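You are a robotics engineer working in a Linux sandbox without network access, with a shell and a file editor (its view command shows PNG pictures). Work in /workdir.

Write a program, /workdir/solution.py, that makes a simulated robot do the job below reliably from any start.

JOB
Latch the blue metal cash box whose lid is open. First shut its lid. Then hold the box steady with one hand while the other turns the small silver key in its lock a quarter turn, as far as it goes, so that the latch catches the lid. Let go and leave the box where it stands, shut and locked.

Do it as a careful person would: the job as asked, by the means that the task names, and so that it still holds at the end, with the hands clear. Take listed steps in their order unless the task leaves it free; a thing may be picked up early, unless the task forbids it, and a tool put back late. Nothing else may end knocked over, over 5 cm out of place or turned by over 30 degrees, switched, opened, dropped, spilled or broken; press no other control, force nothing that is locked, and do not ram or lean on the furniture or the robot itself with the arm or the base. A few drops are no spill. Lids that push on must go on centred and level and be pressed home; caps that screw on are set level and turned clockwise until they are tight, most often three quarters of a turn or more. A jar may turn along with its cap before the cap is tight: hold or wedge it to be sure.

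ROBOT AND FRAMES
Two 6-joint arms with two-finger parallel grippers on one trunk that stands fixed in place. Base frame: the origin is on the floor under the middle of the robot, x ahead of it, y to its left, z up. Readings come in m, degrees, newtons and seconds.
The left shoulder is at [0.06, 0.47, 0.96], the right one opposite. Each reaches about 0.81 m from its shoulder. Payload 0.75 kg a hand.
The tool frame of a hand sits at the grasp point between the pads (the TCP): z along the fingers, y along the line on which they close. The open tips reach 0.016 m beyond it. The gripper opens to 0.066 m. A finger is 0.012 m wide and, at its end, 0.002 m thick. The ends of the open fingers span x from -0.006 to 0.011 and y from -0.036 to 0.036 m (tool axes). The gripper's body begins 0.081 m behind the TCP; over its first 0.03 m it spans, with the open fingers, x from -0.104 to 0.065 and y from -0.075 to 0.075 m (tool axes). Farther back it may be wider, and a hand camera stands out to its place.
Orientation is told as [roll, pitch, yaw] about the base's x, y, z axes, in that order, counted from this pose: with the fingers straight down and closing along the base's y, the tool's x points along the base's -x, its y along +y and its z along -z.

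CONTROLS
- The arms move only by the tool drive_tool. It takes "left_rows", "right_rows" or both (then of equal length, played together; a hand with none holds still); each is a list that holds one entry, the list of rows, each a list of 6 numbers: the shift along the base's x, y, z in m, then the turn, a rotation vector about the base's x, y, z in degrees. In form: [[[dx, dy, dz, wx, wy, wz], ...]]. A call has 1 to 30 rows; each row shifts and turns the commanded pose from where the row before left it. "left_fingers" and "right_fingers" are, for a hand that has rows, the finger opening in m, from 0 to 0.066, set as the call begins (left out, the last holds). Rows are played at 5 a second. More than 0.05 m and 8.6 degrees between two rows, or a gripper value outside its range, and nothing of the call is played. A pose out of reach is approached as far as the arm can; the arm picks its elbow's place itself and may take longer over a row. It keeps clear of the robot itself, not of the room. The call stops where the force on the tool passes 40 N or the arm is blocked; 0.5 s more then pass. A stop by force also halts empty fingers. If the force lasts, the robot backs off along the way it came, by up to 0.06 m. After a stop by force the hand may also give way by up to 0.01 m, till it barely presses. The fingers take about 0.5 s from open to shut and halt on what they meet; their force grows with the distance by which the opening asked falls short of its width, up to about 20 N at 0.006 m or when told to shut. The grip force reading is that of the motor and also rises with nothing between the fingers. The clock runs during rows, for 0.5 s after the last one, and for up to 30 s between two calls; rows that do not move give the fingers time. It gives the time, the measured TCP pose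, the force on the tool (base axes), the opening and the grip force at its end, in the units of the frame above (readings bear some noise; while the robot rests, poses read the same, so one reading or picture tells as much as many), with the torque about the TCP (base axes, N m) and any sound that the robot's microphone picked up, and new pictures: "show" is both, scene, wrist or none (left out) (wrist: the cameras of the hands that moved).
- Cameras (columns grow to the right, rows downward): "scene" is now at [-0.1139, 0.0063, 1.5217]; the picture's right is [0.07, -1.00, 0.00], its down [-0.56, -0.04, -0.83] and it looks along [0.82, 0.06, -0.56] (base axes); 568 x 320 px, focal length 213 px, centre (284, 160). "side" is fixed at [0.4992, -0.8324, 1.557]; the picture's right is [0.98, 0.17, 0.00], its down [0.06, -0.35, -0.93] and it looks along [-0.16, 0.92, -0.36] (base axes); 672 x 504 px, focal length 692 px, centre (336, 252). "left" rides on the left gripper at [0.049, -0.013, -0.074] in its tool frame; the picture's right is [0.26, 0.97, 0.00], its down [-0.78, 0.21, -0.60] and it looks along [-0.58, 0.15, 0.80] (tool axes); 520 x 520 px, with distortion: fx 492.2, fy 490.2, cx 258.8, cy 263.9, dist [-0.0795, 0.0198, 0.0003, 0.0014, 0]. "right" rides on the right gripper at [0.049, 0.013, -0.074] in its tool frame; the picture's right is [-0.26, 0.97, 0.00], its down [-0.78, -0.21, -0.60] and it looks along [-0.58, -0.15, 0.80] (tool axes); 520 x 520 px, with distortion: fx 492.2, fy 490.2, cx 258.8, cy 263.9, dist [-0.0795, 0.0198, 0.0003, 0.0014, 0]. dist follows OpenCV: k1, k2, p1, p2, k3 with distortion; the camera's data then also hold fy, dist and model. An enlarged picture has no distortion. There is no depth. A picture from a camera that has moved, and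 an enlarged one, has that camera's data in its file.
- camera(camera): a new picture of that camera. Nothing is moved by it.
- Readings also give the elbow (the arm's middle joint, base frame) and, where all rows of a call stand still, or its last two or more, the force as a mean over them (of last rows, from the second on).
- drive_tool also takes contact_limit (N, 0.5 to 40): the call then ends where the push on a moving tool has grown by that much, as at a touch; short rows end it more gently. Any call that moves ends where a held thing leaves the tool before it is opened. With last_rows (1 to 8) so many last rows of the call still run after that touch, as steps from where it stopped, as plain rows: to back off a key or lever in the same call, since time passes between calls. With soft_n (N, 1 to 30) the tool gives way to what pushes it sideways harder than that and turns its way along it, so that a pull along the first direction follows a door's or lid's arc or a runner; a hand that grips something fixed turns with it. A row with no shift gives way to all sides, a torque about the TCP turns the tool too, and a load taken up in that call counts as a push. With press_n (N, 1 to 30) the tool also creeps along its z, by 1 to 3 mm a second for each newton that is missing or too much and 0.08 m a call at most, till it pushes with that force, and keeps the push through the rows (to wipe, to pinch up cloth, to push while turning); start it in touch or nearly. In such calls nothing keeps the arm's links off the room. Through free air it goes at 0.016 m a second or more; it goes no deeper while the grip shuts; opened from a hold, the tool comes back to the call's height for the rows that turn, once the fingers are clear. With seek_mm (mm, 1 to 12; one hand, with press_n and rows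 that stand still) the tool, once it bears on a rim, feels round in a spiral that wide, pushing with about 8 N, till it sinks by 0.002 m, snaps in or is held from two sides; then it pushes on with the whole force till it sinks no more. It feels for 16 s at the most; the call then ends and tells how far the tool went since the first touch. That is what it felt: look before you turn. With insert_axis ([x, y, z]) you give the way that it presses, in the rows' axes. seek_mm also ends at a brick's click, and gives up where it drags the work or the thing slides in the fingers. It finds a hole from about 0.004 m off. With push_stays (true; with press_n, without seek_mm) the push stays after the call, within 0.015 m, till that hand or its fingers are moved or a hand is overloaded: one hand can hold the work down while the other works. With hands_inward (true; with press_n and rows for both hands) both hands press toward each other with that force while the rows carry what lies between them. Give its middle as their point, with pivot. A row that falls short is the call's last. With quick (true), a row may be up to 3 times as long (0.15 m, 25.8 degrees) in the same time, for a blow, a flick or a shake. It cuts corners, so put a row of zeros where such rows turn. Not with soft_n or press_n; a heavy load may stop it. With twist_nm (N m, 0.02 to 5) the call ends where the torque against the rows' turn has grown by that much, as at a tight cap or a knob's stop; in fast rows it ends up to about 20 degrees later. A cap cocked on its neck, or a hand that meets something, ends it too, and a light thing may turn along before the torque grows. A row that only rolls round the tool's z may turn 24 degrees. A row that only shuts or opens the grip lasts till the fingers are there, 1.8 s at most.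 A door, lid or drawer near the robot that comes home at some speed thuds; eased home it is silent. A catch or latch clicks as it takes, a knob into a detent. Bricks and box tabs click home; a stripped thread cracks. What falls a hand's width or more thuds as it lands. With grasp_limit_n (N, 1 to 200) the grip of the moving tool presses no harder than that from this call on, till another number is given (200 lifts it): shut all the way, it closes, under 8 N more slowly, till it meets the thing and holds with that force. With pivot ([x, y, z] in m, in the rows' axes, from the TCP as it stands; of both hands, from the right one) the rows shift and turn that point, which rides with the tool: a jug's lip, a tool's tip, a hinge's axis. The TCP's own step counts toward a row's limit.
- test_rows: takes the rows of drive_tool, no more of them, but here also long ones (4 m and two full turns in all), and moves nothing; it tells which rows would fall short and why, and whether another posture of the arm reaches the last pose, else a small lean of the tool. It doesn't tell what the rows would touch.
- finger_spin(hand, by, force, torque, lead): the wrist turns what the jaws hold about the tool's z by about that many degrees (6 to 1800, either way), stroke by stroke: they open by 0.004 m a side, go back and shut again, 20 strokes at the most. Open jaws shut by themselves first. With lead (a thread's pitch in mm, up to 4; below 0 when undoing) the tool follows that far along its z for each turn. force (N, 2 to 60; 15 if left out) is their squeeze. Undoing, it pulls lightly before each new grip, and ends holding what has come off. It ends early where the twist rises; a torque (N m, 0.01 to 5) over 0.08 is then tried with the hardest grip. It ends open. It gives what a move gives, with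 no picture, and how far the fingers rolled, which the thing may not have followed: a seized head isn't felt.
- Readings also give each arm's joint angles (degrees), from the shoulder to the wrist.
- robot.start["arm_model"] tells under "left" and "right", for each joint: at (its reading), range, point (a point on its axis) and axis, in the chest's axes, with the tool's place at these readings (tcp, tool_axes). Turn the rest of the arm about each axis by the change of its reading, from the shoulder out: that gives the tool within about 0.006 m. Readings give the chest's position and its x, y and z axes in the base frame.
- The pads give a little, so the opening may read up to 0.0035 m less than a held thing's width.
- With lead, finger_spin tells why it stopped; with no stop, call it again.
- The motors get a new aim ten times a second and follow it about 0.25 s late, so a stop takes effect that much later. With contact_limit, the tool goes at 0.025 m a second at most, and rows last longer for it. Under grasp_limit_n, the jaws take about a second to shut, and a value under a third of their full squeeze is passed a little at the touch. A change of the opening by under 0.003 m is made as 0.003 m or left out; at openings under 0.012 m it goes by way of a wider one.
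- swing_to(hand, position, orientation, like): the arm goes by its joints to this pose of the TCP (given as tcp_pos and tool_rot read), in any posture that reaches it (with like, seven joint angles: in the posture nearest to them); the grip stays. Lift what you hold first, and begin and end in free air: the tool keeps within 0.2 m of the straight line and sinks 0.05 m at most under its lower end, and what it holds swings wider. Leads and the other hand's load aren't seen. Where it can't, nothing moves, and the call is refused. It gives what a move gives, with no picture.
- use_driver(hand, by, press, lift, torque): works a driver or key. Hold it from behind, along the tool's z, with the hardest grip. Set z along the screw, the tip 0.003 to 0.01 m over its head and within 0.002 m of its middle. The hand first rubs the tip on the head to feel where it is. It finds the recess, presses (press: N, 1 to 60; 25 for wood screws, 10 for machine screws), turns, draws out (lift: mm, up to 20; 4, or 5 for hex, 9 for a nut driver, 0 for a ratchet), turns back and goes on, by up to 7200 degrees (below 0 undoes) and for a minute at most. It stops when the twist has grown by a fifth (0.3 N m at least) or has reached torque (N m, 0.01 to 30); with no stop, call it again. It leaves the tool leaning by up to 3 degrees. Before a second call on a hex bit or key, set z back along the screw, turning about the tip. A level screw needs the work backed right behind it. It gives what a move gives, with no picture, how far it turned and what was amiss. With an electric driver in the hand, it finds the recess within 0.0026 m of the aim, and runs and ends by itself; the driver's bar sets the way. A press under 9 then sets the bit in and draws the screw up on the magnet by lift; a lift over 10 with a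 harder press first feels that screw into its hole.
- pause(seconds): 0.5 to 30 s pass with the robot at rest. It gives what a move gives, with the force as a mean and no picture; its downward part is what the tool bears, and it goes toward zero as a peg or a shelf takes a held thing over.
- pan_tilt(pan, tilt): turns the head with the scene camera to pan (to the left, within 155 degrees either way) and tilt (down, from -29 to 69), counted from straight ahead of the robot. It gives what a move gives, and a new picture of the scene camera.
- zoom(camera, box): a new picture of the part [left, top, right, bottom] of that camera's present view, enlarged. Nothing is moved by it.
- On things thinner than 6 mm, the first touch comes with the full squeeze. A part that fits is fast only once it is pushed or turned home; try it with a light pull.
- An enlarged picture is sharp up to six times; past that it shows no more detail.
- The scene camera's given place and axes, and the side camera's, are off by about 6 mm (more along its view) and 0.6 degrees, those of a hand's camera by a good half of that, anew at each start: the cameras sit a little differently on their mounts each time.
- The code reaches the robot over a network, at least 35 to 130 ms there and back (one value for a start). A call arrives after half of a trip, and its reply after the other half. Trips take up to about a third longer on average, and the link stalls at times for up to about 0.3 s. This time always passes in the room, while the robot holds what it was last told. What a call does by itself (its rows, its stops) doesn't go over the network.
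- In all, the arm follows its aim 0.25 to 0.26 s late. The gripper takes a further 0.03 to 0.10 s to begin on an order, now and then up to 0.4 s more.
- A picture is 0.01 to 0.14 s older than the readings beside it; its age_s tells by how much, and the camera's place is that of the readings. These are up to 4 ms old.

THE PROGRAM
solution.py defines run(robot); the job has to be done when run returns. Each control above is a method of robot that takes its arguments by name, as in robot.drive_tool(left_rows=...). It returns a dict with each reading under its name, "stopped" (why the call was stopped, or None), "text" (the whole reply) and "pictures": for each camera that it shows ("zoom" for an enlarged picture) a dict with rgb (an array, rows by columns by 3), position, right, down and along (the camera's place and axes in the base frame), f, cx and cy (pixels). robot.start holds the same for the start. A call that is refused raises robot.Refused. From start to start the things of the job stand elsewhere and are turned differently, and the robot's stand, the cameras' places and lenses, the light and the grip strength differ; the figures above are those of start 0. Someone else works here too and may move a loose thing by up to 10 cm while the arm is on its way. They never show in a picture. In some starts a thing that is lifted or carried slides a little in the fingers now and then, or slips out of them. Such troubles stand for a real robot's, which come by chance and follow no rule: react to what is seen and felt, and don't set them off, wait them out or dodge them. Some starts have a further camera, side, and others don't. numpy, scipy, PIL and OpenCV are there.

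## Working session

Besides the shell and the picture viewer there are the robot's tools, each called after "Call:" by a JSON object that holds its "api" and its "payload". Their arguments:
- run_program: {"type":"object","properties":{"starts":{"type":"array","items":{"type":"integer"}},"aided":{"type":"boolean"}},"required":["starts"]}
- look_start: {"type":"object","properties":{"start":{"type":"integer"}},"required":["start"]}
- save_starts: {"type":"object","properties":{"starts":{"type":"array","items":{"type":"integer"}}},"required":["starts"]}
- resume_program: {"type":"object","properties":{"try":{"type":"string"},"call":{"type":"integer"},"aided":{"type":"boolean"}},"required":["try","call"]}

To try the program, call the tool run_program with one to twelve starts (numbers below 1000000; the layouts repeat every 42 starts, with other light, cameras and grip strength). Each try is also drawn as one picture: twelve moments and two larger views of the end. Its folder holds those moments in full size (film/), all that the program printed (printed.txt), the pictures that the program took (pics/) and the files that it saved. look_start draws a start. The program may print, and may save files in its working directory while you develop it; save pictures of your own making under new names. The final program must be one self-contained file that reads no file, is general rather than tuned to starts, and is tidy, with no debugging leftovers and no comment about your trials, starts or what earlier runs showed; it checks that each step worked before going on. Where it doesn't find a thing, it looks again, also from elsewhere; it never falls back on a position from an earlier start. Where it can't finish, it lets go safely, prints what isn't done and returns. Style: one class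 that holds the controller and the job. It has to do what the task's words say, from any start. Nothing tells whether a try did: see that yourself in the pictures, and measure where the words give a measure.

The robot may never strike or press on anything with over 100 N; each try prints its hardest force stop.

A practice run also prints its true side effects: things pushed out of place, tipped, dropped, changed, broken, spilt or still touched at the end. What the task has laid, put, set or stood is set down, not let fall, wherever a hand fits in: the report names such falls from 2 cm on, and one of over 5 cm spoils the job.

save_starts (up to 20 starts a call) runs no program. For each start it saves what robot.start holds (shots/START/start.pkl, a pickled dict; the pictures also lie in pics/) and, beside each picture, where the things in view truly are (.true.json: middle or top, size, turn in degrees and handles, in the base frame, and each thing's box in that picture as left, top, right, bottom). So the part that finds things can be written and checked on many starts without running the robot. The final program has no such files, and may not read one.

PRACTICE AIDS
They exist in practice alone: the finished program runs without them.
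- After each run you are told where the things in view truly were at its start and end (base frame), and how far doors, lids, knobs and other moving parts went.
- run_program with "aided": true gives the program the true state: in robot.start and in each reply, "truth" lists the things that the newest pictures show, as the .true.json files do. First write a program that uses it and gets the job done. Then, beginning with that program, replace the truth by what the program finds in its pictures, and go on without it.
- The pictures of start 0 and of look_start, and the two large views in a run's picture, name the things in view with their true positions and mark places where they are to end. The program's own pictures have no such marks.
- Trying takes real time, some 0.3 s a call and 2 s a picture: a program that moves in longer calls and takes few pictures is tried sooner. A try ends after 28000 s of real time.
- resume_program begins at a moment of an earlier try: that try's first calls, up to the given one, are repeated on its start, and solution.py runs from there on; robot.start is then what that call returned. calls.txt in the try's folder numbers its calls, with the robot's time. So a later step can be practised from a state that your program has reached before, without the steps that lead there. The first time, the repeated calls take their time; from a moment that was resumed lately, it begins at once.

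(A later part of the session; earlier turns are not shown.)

Call:
{"api": "run_program", "payload": {"starts": [2102,3155,4215,8431,12604,21008,42010,84014,126017,210023,420030,840036]}}

```text
start 2102: the program ran to its end; ended at 160 s after 94 calls; force stops 0; side effects: none; picture: runs/024_start2102/film.png
truly, at the start (base frame, m): cash box lid middle [0.657, -0.084, 1.092], turned to 105.0 degrees (shut 0.0, open 105.0); cash box middle [0.578, -0.002, 0.994], turned -135.0 degrees; cash box key middle [0.521, 0.06, 0.994], turned to 90.0 degrees (shut 0.0, open 90.0); pen button middle [0.433, -0.661, 1.088], slid to -0.0 (shut 0.0, open 0.007); pen button middle [0.459, -0.645, 1.088], slid to -0.0 (shut 0.0, open 0.007); pen button middle [0.417, -0.677, 1.088], slid to -0.0 (shut 0.0, open 0.007); pen button middle [0.476, -0.631, 1.088], slid to -0.0 (shut 0.0, open 0.007); pen button middle [0.399, -0.688, 1.088], slid to -0.0 (shut 0.0, open 0.007); pen button middle [0.485, -0.623, 1.088], slid to -0.0 (shut 0.0, open 0.007); pocket clip middle [0.47, -0.624, 1.055], turned to -0.0 degrees (shut 0.0, open 7.0); pen button middle [0.505, -0.604, 1.088], slid to -0.0 (shut 0.0, open 0.007); pocket clip middle [0.48, -0.625, 1.054], turned to -0.0 degrees (shut 0.0, open 7.0); pen button middle [0.387, -0.706, 1.088], slid to -0.0 (shut 0.0, open 0.007); pen button middle [0.469, -0.658, 1.088], slid to -0.0 (shut 0.0, open 0.007); pen button middle [0.496, -0.634, 1.088], slid to -0.0 (shut 0.0, open 0.007); pen button middle [0.489, -0.646, 1.088], slid to -0.0 (shut 0.0, open 0.007)
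truly, at the end (base frame, m): cash box lid middle [0.576, -0.001, 1.037], turned to -0.0 degrees (shut 0.0, open 105.0); cash box middle [0.578, -0.002, 0.994], turned -135.0 degrees; cash box key middle [0.52, 0.059, 1.0], turned to 0.0 degrees (shut 0.0, open 90.0); pen button middle [0.433, -0.661, 1.088], slid to -0.0 (shut 0.0, open 0.007); pen button middle [0.459, -0.645, 1.088], slid to -0.0 (shut 0.0, open 0.007); pen button middle [0.417, -0.677, 1.088], slid to -0.0 (shut 0.0, open 0.007); pen button middle [0.476, -0.631, 1.088], slid to -0.0 (shut 0.0, open 0.007); pen button middle [0.485, -0.623, 1.088], slid to -0.0 (shut 0.0, open 0.007); pen button middle [0.399, -0.688, 1.088], slid to -0.0 (shut 0.0, open 0.007); pocket clip middle [0.47, -0.624, 1.055], turned to -0.0 degrees (shut 0.0, open 7.0); pen button middle [0.505, -0.604, 1.088], slid to -0.0 (shut 0.0, open 0.007); pocket clip middle [0.48, -0.625, 1.054], turned to -0.0 degrees (shut 0.0, open 7.0); pen button middle [0.387, -0.706, 1.088], slid to -0.0 (shut 0.0, open 0.007); pen button middle [0.469, -0.658, 1.088], slid to -0.0 (shut 0.0, open 0.007); pen button middle [0.496, -0.634, 1.088], slid to -0.0 (shut 0.0, open 0.007); pen button middle [0.489, -0.646, 1.088], slid to -0.0 (shut 0.0, open 0.007)
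truly, parts that move: cash box lid turns from 0 (shut) to 105 (open) degrees: 105 at the start, -0 to 105 on the way, -0 at the end; cash box key turns from 0 (shut) to 90 (open) degrees: 90 at the start, -0 to 90 on the way, 0 at the end; pen button slides from 0 (shut) to 7 (open) mm: -0 at the start, -0 to -0 on the way, -0 at the end; pocket clip turns from 0 (shut) to 7 (open) degrees: -0 at the start, -0 to -0 on the way, -0 at the end; pocket clip turns from 0 (shut) to 7 (open) degrees: -0 at the start, -0 to -0 on the way, -0 at the end; pocket clip turns from 0 (shut) to 7 (open) degrees: -0 at the start, -0 to -0 on the way, -0 at the end; pocket clip turns from 0 (shut) to 7 (open) degrees: -0 at the start, -0 to -0 on the way, -0 at the end; hang flap turns from 0 (shut) to 150 (open) degrees: -1.8 at the start, -1.8 to -1.8 on the way, -1.8 at the end
The cash box is shut and locked.

start 3155: the program ran to its end; ended at 149 s after 92 calls; force stops 0; side effects: none; picture: runs/024_start3155/film.png
truly, at the start (base frame, m): cash box lid middle [0.663, -0.151, 1.092], turned to 105.0 degrees (shut 0.0, open 105.0); cash box middle [0.549, -0.15, 0.994], turned -90.0 degrees; cash box key middle [0.465, -0.146, 0.994], turned to 90.0 degrees (shut 0.0, open 90.0); sponge middle [0.35, 0.63, 0.936]; stock card middle [0.59, 0.48, 0.92], turned -90.0 degrees; rubber stamp middle [0.59, 0.61, 0.959], turned -90.0 degrees; unsealed ruler middle [0.39, 0.765, 0.921], turned -93.0 degrees; pen test card middle [0.59, 0.31, 0.92], turned -87.0 degrees; unsealed ruler middle [0.39, 0.82, 0.921], turned -86.0 degrees
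truly, at the end (base frame, m): cash box lid middle [0.547, -0.147, 1.037], turned to -0.0 degrees (shut 0.0, open 105.0); cash box middle [0.549, -0.146, 0.994], turned -90.0 degrees; cash box key middle [0.465, -0.143, 1.0], turned to 0.0 degrees (shut 0.0, open 90.0); sponge middle [0.35, 0.63, 0.936]; stock card middle [0.59, 0.48, 0.92], turned -90.0 degrees; rubber stamp middle [0.59, 0.61, 0.959], turned -90.0 degrees; unsealed ruler middle [0.39, 0.765, 0.921], turned -93.0 degrees; pen test card middle [0.59, 0.31, 0.92], turned -87.0 degrees; unsealed ruler middle [0.39, 0.82, 0.921], turned -86.0 degrees
truly, parts that move: cash box lid turns from 0 (shut) to 105 (open) degrees: 105 at the start, -0 to 105 on the way, -0 at the end; cash box key turns from 0 (shut) to 90 (open) degrees: 90 at the start, -0 to 90 on the way, 0 at the end; hang flap turns from 0 (shut) to 150 (open) degrees: -1.8 at the start, -1.8 to -1.8 on the way, -1.8 at the end
The cash box is shut and locked.

start 4215: the program ran to its end; ended at 156 s after 95 calls; force stops 0; side effects: none; picture: runs/024_start4215/film.png
truly, at the start (base frame, m): cash box lid middle [0.671, -0.151, 1.092], turned to 105.0 degrees (shut 0.0, open 105.0); cash box middle [0.557, -0.15, 0.994], turned -90.0 degrees; cash box key middle [0.473, -0.146, 0.994], turned to 90.0 degrees (shut 0.0, open 90.0); sponge middle [0.35, 0.63, 0.936]; stock card middle [0.59, 0.48, 0.92], turned -90.0 degrees; rubber stamp middle [0.59, 0.61, 0.959], turned -90.0 degrees; pen test card middle [0.59, 0.31, 0.92], turned -87.0 degrees
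truly, at the end (base frame, m): cash box lid middle [0.555, -0.148, 1.037], turned to -0.0 degrees (shut 0.0, open 105.0); cash box middle [0.557, -0.146, 0.994], turned -90.0 degrees; cash box key middle [0.473, -0.144, 1.0], turned to 0.0 degrees (shut 0.0, open 90.0); stock card middle [0.59, 0.48, 0.92], turned -90.0 degrees; rubber stamp middle [0.59, 0.61, 0.959], turned -90.0 degrees; pen test card middle [0.59, 0.31, 0.92], turned -87.0 degrees
truly, parts that move: cash box lid turns from 0 (shut) to 105 (open) degrees: 105 at the start, -0 to 105 on the way, -0 at the end; cash box key turns from 0 (shut) to 90 (open) degrees: 90 at the start, -0 to 90 on the way, 0 at the end; hang flap turns from 0 (shut) to 150 (open) degrees: -1.8 at the start, -1.8 to -1.8 on the way, -1.8 at the end
The cash box is shut and locked.

start 8431: the program ran to its end; ended at 162 s after 101 calls; force stops 0; side effects: none; picture: runs/024_start8431/film.png
truly, at the start (base frame, m): cash box lid middle [0.725, -0.158, 1.092], turned to 105.0 degrees (shut 0.0, open 105.0); cash box middle [0.645, -0.076, 0.994], turned -135.0 degrees; cash box key middle [0.588, -0.014, 0.994], turned to 90.0 degrees (shut 0.0, open 90.0); pen button middle [0.541, -0.688, 1.088], slid to -0.0 (shut 0.0, open 0.007); pen button middle [0.528, -0.706, 1.088], slid to -0.0 (shut 0.0, open 0.007); pen button middle [0.559, -0.677, 1.088], slid to -0.0 (shut 0.0, open 0.007); pen button middle [0.516, -0.723, 1.088], slid to -0.0 (shut 0.0, open 0.007); pocket clip middle [0.555, -0.67, 1.055], turned to -0.0 degrees (shut 0.0, open 7.0); pen button middle [0.574, -0.661, 1.088], slid to -0.0 (shut 0.0, open 0.007); pocket clip middle [0.57, -0.665, 1.054], turned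 to -0.0 degrees (shut 0.0, open 7.0); pen button middle [0.601, -0.645, 1.088], slid to -0.0 (shut 0.0, open 0.007); gel pen middle [0.544, -0.686, 1.013], turned -136.0 degrees; gel pen middle [0.515, -0.717, 1.014], turned -123.0 degrees; pen button middle [0.55, -0.719, 1.088], slid to -0.0 (shut 0.0, open 0.007); pen button middle [0.575, -0.692, 1.088], slid to -0.0 (shut 0.0, open 0.007); gel pen middle [0.561, -0.672, 1.013], turned -138.0 degrees
truly, at the end (base frame, m): cash box lid middle [0.644, -0.076, 1.037], turned to -0.0 degrees (shut 0.0, open 105.0); cash box middle [0.647, -0.076, 0.994], turned -135.0 degrees; cash box key middle [0.588, -0.016, 1.0], turned to 0.0 degrees (shut 0.0, open 90.0); pen button middle [0.541, -0.688, 1.088], slid to -0.0 (shut 0.0, open 0.007); pen button middle [0.528, -0.706, 1.088], slid to -0.0 (shut 0.0, open 0.007); pen button middle [0.559, -0.677, 1.088], slid to -0.0 (shut 0.0, open 0.007); pen button middle [0.516, -0.723, 1.088], slid to -0.0 (shut 0.0, open 0.007); pen button middle [0.574, -0.661, 1.088], slid to -0.0 (shut 0.0, open 0.007); pen button middle [0.601, -0.645, 1.088], slid to -0.0 (shut 0.0, open 0.007); gel pen middle [0.544, -0.686, 1.013], turned -136.0 degrees; gel pen middle [0.515, -0.717, 1.014], turned -123.0 degrees; pen button middle [0.55, -0.719, 1.088], slid to -0.0 (shut 0.0, open 0.007); pen button middle [0.575, -0.692, 1.088], slid to -0.0 (shut 0.0, open 0.007); gel pen middle [0.561, -0.672, 1.013], turned -138.0 degrees; pen button middle [0.53, -0.74, 1.088], slid to -0.0 (shut 0.0, open 0.007); pen button middle [0.562, -0.711, 1.088], slid to -0.0 (shut 0.0, open 0.007)
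truly, parts that move: cash box lid turns from 0 (shut) to 105 (open) degrees: 105 at the start, -0 to 105 on the way, -0 at the end; cash box key turns from 0 (shut) to 90 (open) degrees: 90 at the start, -0 to 90 on the way, 0 at the end; pen button slides from 0 (shut) to 7 (open) mm: -0 at the start, -0 to -0 on the way, -0 at the end; pocket clip turns from 0 (shut) to 7 (open) degrees: -0 at the start, -0 to -0 on the way, -0 at the end; pocket clip turns from 0 (shut) to 7 (open) degrees: -0 at the start, -0 to -0 on the way, -0 at the end; pocket clip turns from 0 (shut) to 7 (open) degrees: -0 at the start, -0 to -0 on the way, -0 at the end; pocket clip turns from 0 (shut) to 7 (open) degrees: -0 at the start, -0 to -0 on the way, -0 at the end; pocket clip turns from 0 (shut) to 7 (open) degrees: -0 at the start, -0 to -0 on the way, -0 at the end
The cash box is shut and locked.

start 12604: the program ran to its end; ended at 163 s after 97 calls; force stops 0; side effects: none; picture: runs/024_start12604/film.png
truly, at the start (base frame, m): cash box lid middle [0.624, -0.146, 1.092], turned to 105.0 degrees (shut 0.0, open 105.0); cash box middle [0.51, -0.145, 0.994], turned -90.0 degrees; cash box key middle [0.426, -0.141, 0.994], turned to 90.0 degrees (shut 0.0, open 90.0); sponge middle [0.45, 0.68, 0.936]
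truly, at the end (base frame, m): cash box lid middle [0.51, -0.142, 1.037], turned to -0.0 degrees (shut 0.0, open 105.0); cash box middle [0.512, -0.141, 0.994], turned -91.0 degrees; cash box key middle [0.428, -0.138, 1.0], turned to 0.0 degrees (shut 0.0, open 90.0); sponge middle [0.45, 0.68, 0.936]
truly, parts that move: cash box lid turns from 0 (shut) to 105 (open) degrees: 105 at the start, -0 to 105 on the way, -0 at the end; cash box key turns from 0 (shut) to 90 (open) degrees: 90 at the start, -0 to 90 on the way, 0 at the end; pen button slides from 0 (shut) to 7 (open) mm: -0 at the start, -0 to -0 on the way, -0 at the end; hang flap turns from 0 (shut) to 150 (open) degrees: -1.8 at the start, -1.8 to -1.8 on the way, -1.8 at the end
The cash box is shut and locked.

start 21008: the program ran to its end; ended at 148 s after 92 calls; force stops 0; side effects: none; picture: runs/024_start21008/film.png
truly, at the start (base frame, m): cash box lid middle [0.574, 0.14, 1.092], turned to 105.0 degrees (shut 0.0, open 105.0); cash box middle [0.46, 0.141, 0.994], turned -90.0 degrees; cash box key middle [0.376, 0.145, 0.994], turned to 90.0 degrees (shut 0.0, open 90.0); pen test card middle [0.64, 0.56, 0.92], turned -87.0 degrees; paper ream middle [0.48, 0.141, 0.944], turned 0.0 degrees
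truly, at the end (base frame, m): cash box lid middle [0.458, 0.138, 1.037], turned to -0.0 degrees (shut 0.0, open 105.0); cash box middle [0.461, 0.139, 0.994], turned -90.0 degrees; cash box key middle [0.376, 0.141, 1.0], turned to 0.0 degrees (shut 0.0, open 90.0); pen test card middle [0.64, 0.56, 0.92], turned -87.0 degrees; paper ream middle [0.48, 0.141, 0.944], turned 0.0 degrees
truly, parts that move: cash box lid turns from 0 (shut) to 105 (open) degrees: 105 at the start, -0 to 105 on the way, -0 at the end; cash box key turns from 0 (shut) to 90 (open) degrees: 90 at the start, -0 to 90 on the way, 0 at the end; hang flap turns from 0 (shut) to 150 (open) degrees: -1.8 at the start, -1.8 to -1.8 on the way, -1.8 at the end; pen button slides from 0 (shut) to 7 (open) mm: -0 at the start, -0 to -0 on the way, -0 at the end
The cash box is shut and locked.

start 42010: the program ran to its end; ended at 155 s after 89 calls; force stops 0; side effects: none; picture: runs/024_start42010/film.png
truly, at the start (base frame, m): cash box lid middle [0.524, 0.107, 1.092], turned to 105.0 degrees (shut 0.0, open 105.0); cash box middle [0.41, 0.108, 0.994], turned -90.0 degrees; cash box key middle [0.326, 0.112, 0.994], turned to 90.0 degrees (shut 0.0, open 90.0); sponge middle [0.35, 0.73, 0.936]; pen test card middle [0.59, 0.41, 0.92], turned -87.0 degrees; stock card middle [0.59, 0.58, 0.92], turned -90.0 degrees; rubber stamp middle [0.59, 0.71, 0.959], turned -90.0 degrees; paper ream middle [0.43, 0.108, 0.944], turned 0.0 degrees
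truly, at the end (base frame, m): cash box lid middle [0.409, 0.105, 1.037], turned to -0.0 degrees (shut 0.0, open 105.0); cash box middle [0.411, 0.106, 0.994], turned -90.0 degrees; cash box key middle [0.327, 0.109, 1.0], turned to 0.0 degrees (shut 0.0, open 90.0); sponge middle [0.35, 0.73, 0.936]; pen test card middle [0.59, 0.41, 0.92], turned -87.0 degrees; stock card middle [0.59, 0.58, 0.92], turned -90.0 degrees; rubber stamp middle [0.59, 0.71, 0.959], turned -90.0 degrees; paper ream middle [0.43, 0.108, 0.944], turned 0.0 degrees
truly, parts that move: cash box lid turns from 0 (shut) to 105 (open) degrees: 105 at the start, -0 to 105 on the way, -0 at the end; cash box key turns from 0 (shut) to 90 (open) degrees: 90 at the start, -0 to 90 on the way, 0 at the end
The cash box is shut and locked.

start 84014: the program ran to its end; ended at 148 s after 91 calls; force stops 0; side effects: none; picture: runs/024_start84014/film.png
truly, at the start (base frame, m): cash box lid middle [0.624, -0.082, 1.092], turned to 105.0 degrees (shut 0.0, open 105.0); cash box middle [0.51, -0.081, 0.994], turned -90.0 degrees; cash box key middle [0.426, -0.077, 0.994], turned to 90.0 degrees (shut 0.0, open 90.0); sponge middle [0.45, 0.78, 0.936]
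truly, at the end (base frame, m): cash box lid middle [0.509, -0.08, 1.037], turned to -0.0 degrees (shut 0.0, open 105.0); cash box middle [0.511, -0.079, 0.994], turned -90.0 degrees; cash box key middle [0.427, -0.076, 1.0], turned to 0.0 degrees (shut 0.0, open 90.0); sponge middle [0.45, 0.78, 0.936]
truly, parts that move: cash box lid turns from 0 (shut) to 105 (open) degrees: 105 at the start, -0 to 105 on the way, -0 at the end; cash box key turns from 0 (shut) to 90 (open) degrees: 90 at the start, -0 to 90 on the way, 0 at the end; pen button slides from 0 (shut) to 7 (open) mm: -0 at the start, -0 to -0 on the way, -0 at the end
The cash box is shut and locked.

start 126017: the program ran to its end; ended at 156 s after 94 calls; force stops 0; side effects: none; picture: runs/024_start126017/film.png
truly, at the start (base frame, m): cash box lid middle [0.574, -0.056, 1.092], turned to 105.0 degrees (shut 0.0, open 105.0); cash box middle [0.46, -0.055, 0.994], turned -90.0 degrees; cash box key middle [0.376, -0.051, 0.994], turned to 90.0 degrees (shut 0.0, open 90.0); sponge middle [0.4, 0.58, 0.936]; unsealed ruler middle [0.44, 0.715, 0.921], turned -93.0 degrees; rubber stamp middle [0.64, 0.56, 0.959], turned -90.0 degrees; unsealed ruler middle [0.44, 0.77, 0.921], turned -86.0 degrees; stock card middle [0.64, 0.43, 0.92], turned -90.0 degrees
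truly, at the end (base frame, m): cash box lid middle [0.459, -0.054, 1.037], turned to -0.0 degrees (shut 0.0, open 105.0); cash box middle [0.461, -0.053, 0.994], turned -90.0 degrees; cash box key middle [0.377, -0.05, 1.0], turned to 0.0 degrees (shut 0.0, open 90.0); sponge middle [0.4, 0.58, 0.936]; unsealed ruler middle [0.44, 0.715, 0.921], turned -93.0 degrees; rubber stamp middle [0.64, 0.56, 0.959], turned -90.0 degrees; unsealed ruler middle [0.44, 0.77, 0.921], turned -86.0 degrees; stock card middle [0.64, 0.43, 0.92], turned -90.0 degrees
truly, parts that move: cash box lid turns from 0 (shut) to 105 (open) degrees: 105 at the start, -0 to 105 on the way, -0 at the end; cash box key turns from 0 (shut) to 90 (open) degrees: 90 at the start, -0 to 90 on the way, 0 at the end; hang flap turns from 0 (shut) to 150 (open) degrees: -1.8 at the start, -1.8 to -1.8 on the way, -1.8 at the end
The cash box is shut and locked.

start 210023: the program ran to its end; ended at 152 s after 94 calls; force stops 0; side effects: none; picture: runs/024_start210023/film.png
truly, at the start (base frame, m): cash box lid middle [0.574, 0.149, 1.092], turned to 105.0 degrees (shut 0.0, open 105.0); cash box middle [0.46, 0.15, 0.994], turned -90.0 degrees; cash box key middle [0.376, 0.154, 0.994], turned to 90.0 degrees (shut 0.0, open 90.0); sponge middle [0.4, 0.78, 0.936]; pen test card middle [0.64, 0.46, 0.92], turned -87.0 degrees; paper ream middle [0.48, 0.15, 0.944], turned 0.0 degrees; stock card middle [0.64, 0.63, 0.92], turned -90.0 degrees
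truly, at the end (base frame, m): cash box lid middle [0.46, 0.145, 1.037], turned to -0.0 degrees (shut 0.0, open 105.0); cash box middle [0.462, 0.147, 0.994], turned -91.0 degrees; cash box key middle [0.378, 0.15, 1.0], turned to 0.0 degrees (shut 0.0, open 90.0); sponge middle [0.4, 0.78, 0.936]; pen test card middle [0.64, 0.46, 0.92], turned -87.0 degrees; paper ream middle [0.48, 0.15, 0.944], turned 0.0 degrees; stock card middle [0.64, 0.63, 0.92], turned -90.0 degrees
truly, parts that move: cash box lid turns from 0 (shut) to 105 (open) degrees: 105 at the start, -0 to 105 on the way, -0 at the end; cash box key turns from 0 (shut) to 90 (open) degrees: 90 at the start, -0 to 90 on the way, 0 at the end; pen button slides from 0 (shut) to 7 (open) mm: -0 at the start, -0 to -0 on the way, -0 at the end
The cash box is shut and locked.

start 420030: the program ran to its end; ended at 160 s after 99 calls; force stops 0; side effects: none; picture: runs/024_start420030/film.png
truly, at the start (base frame, m): cash box lid middle [0.574, 0.068, 1.092], turned to 105.0 degrees (shut 0.0, open 105.0); cash box middle [0.46, 0.069, 0.994], turned -90.0 degrees; cash box key middle [0.376, 0.073, 0.994], turned to 90.0 degrees (shut 0.0, open 90.0); sponge middle [0.4, 0.68, 0.936]; stock card middle [0.64, 0.53, 0.92], turned -90.0 degrees; pen test card middle [0.64, 0.36, 0.92], turned -87.0 degrees; unsealed ruler middle [0.44, 0.815, 0.921], turned -93.0 degrees; rubber stamp middle [0.64, 0.66, 0.959], turned -90.0 degrees
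truly, at the end (base frame, m): cash box lid middle [0.459, 0.069, 1.037], turned to -0.0 degrees (shut 0.0, open 105.0); cash box middle [0.462, 0.07, 0.994], turned -91.0 degrees; cash box key middle [0.378, 0.074, 1.0], turned to 0.0 degrees (shut 0.0, open 90.0); sponge middle [0.4, 0.68, 0.936]; stock card middle [0.64, 0.53, 0.92], turned -90.0 degrees; pen test card middle [0.64, 0.36, 0.92], turned -87.0 degrees; rubber stamp middle [0.64, 0.66, 0.959], turned -90.0 degrees; unsealed ruler middle [0.44, 0.815, 0.921], turned -93.0 degrees
truly, parts that move: cash box lid turns from 0 (shut) to 105 (open) degrees: 105 at the start, -0 to 105 on the way, -0 at the end; cash box key turns from 0 (shut) to 90 (open) degrees: 90 at the start, -0 to 90 on the way, 0 at the end; hang flap turns from 0 (shut) to 150 (open) degrees: -1.8 at the start, -1.8 to -1.8 on the way, -1.8 at the end
The cash box is shut and locked.

start 840036: the program ran to its end; ended at 165 s after 102 calls; force stops 0; side effects: none; picture: runs/024_start840036/film.png
truly, at the start (base frame, m): cash box lid middle [0.574, 0.085, 1.092], turned to 105.0 degrees (shut 0.0, open 105.0); cash box middle [0.46, 0.086, 0.994], turned -90.0 degrees; cash box key middle [0.376, 0.09, 0.994], turned to 90.0 degrees (shut 0.0, open 90.0); sponge middle [0.4, 0.78, 0.936]; pen test card middle [0.64, 0.46, 0.92], turned -87.0 degrees; stock card middle [0.64, 0.63, 0.92], turned -90.0 degrees
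truly, at the end (base frame, m): cash box lid middle [0.458, 0.084, 1.037], turned to -0.0 degrees (shut 0.0, open 105.0); cash box middle [0.461, 0.086, 0.994], turned -90.0 degrees; cash box key middle [0.377, 0.088, 1.0], turned to 0.0 degrees (shut 0.0, open 90.0); sponge middle [0.4, 0.78, 0.936]; pen test card middle [0.64, 0.46, 0.92], turned -87.0 degrees; stock card middle [0.64, 0.63, 0.92], turned -90.0 degrees
truly, parts that move: cash box lid turns from 0 (shut) to 105 (open) degrees: 105 at the start, -0 to 105 on the way, -0 at the end; cash box key turns from 0 (shut) to 90 (open) degrees: 90 at the start, -0 to 90 on the way, 0 at the end
The cash box is shut and locked.
```

View /workdir/runs/024_start8431/film.png

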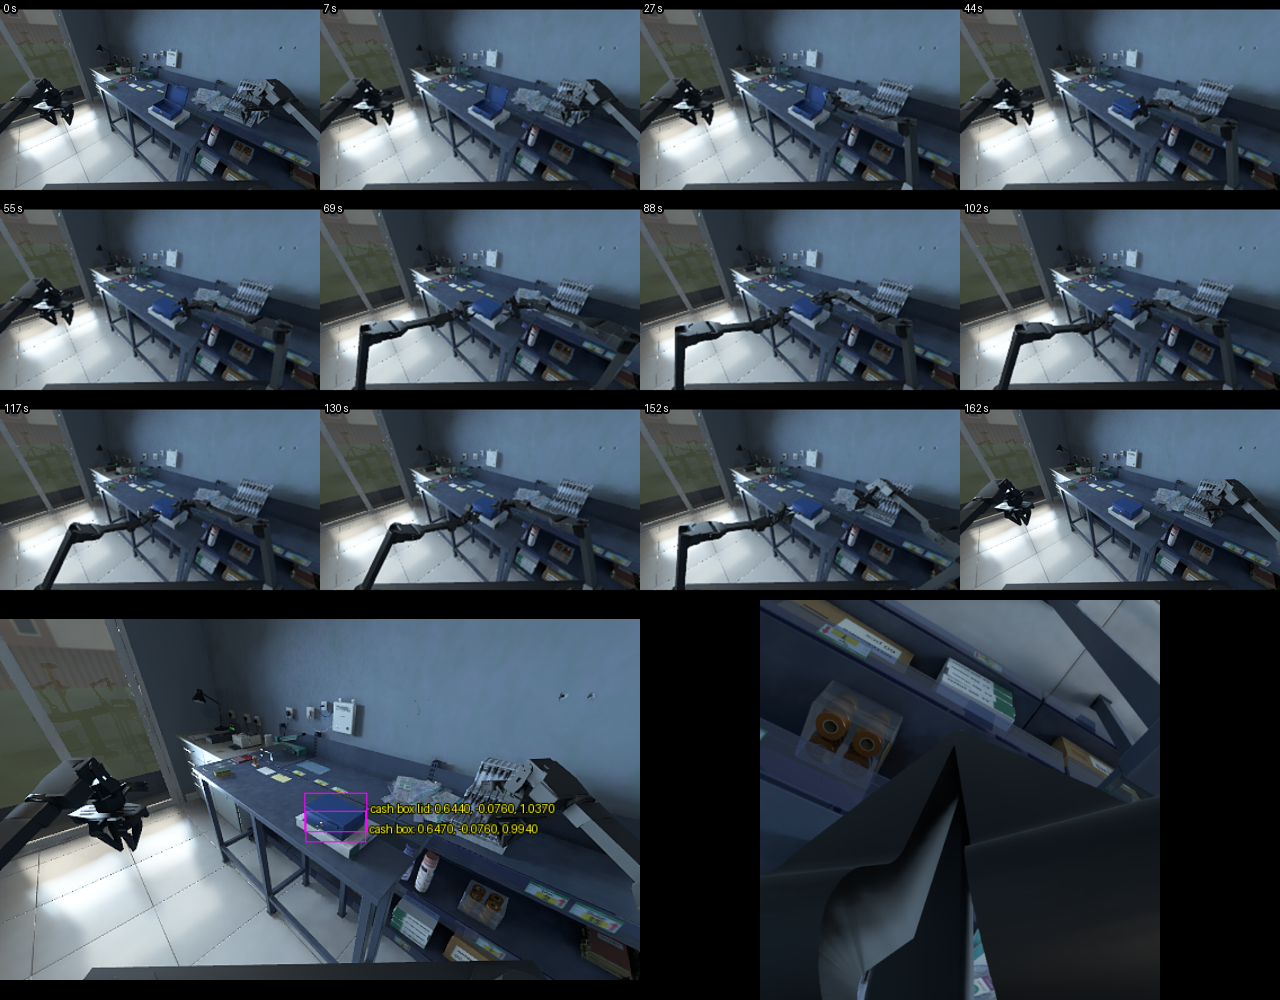

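View /workdir/runs/024_start210023/film.png

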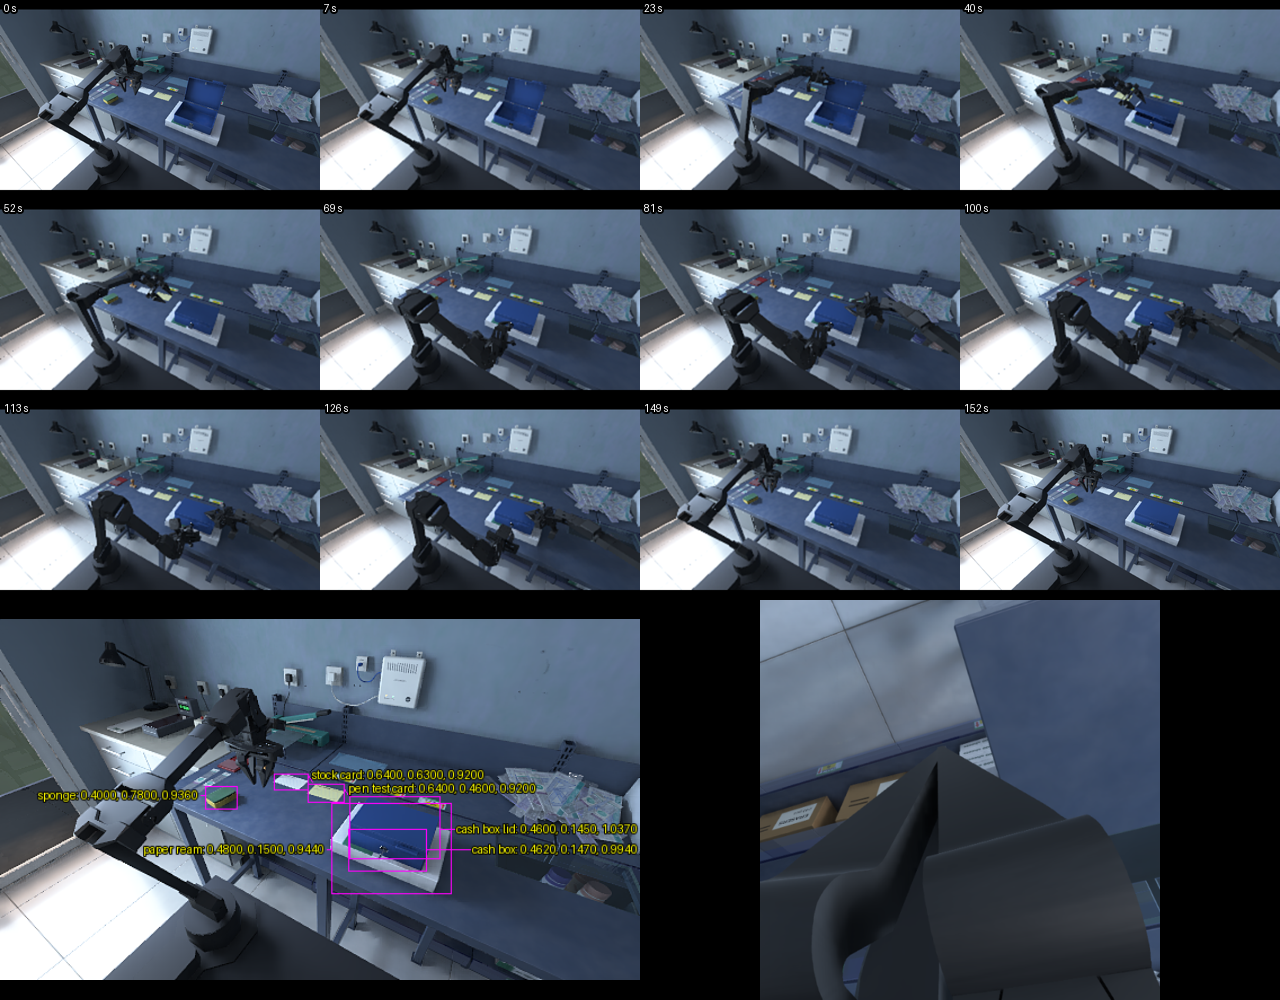

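```bash
cd /workdir/runs; for d in 024_*; do echo "$d: $(cat $d/printed.txt | tr '\n' '|')"; done; grep -n "check_hold" /workdir/solution.py; cmp /workdir/solution.py /workdir/dev/final_candidate.py && echo same; ls 024_start8431 024_start8431/film; grep -l thud 024_*/*.txt | wc -l; grep -l thud 023_*/log.txt | wc -l
```

```text
024_start126017: The cash box is shut and locked.|
024_start12604: The cash box is shut and locked.|
024_start210023: The cash box is shut and locked.|
024_start21008: The cash box is shut and locked.|
024_start2102: The cash box is shut and locked.|
024_start3155: The cash box is shut and locked.|
024_start420030: The cash box is shut and locked.|
024_start42010: The cash box is shut and locked.|
024_start4215: The cash box is shut and locked.|
024_start840036: The cash box is shut and locked.|
024_start84014: The cash box is shut and locked.|
024_start8431: The cash box is shut and locked.|
1047:        self.check_hold(hand)
1049:    def check_hold(self, hand):
1069:            self.check_hold(OTHER[hand])
same
024_start8431:
calls.txt
film
film.png
pics
printed.txt
solution.py

024_start8431/film:
00_0s.png
01_7s.png
02_27s.png
03_44s.png
04_55s.png
05_69s.png
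06_88s.png
07_102s.png
08_117s.png
09_130s.png
10_152s.png
11_162s.png
0
12
```

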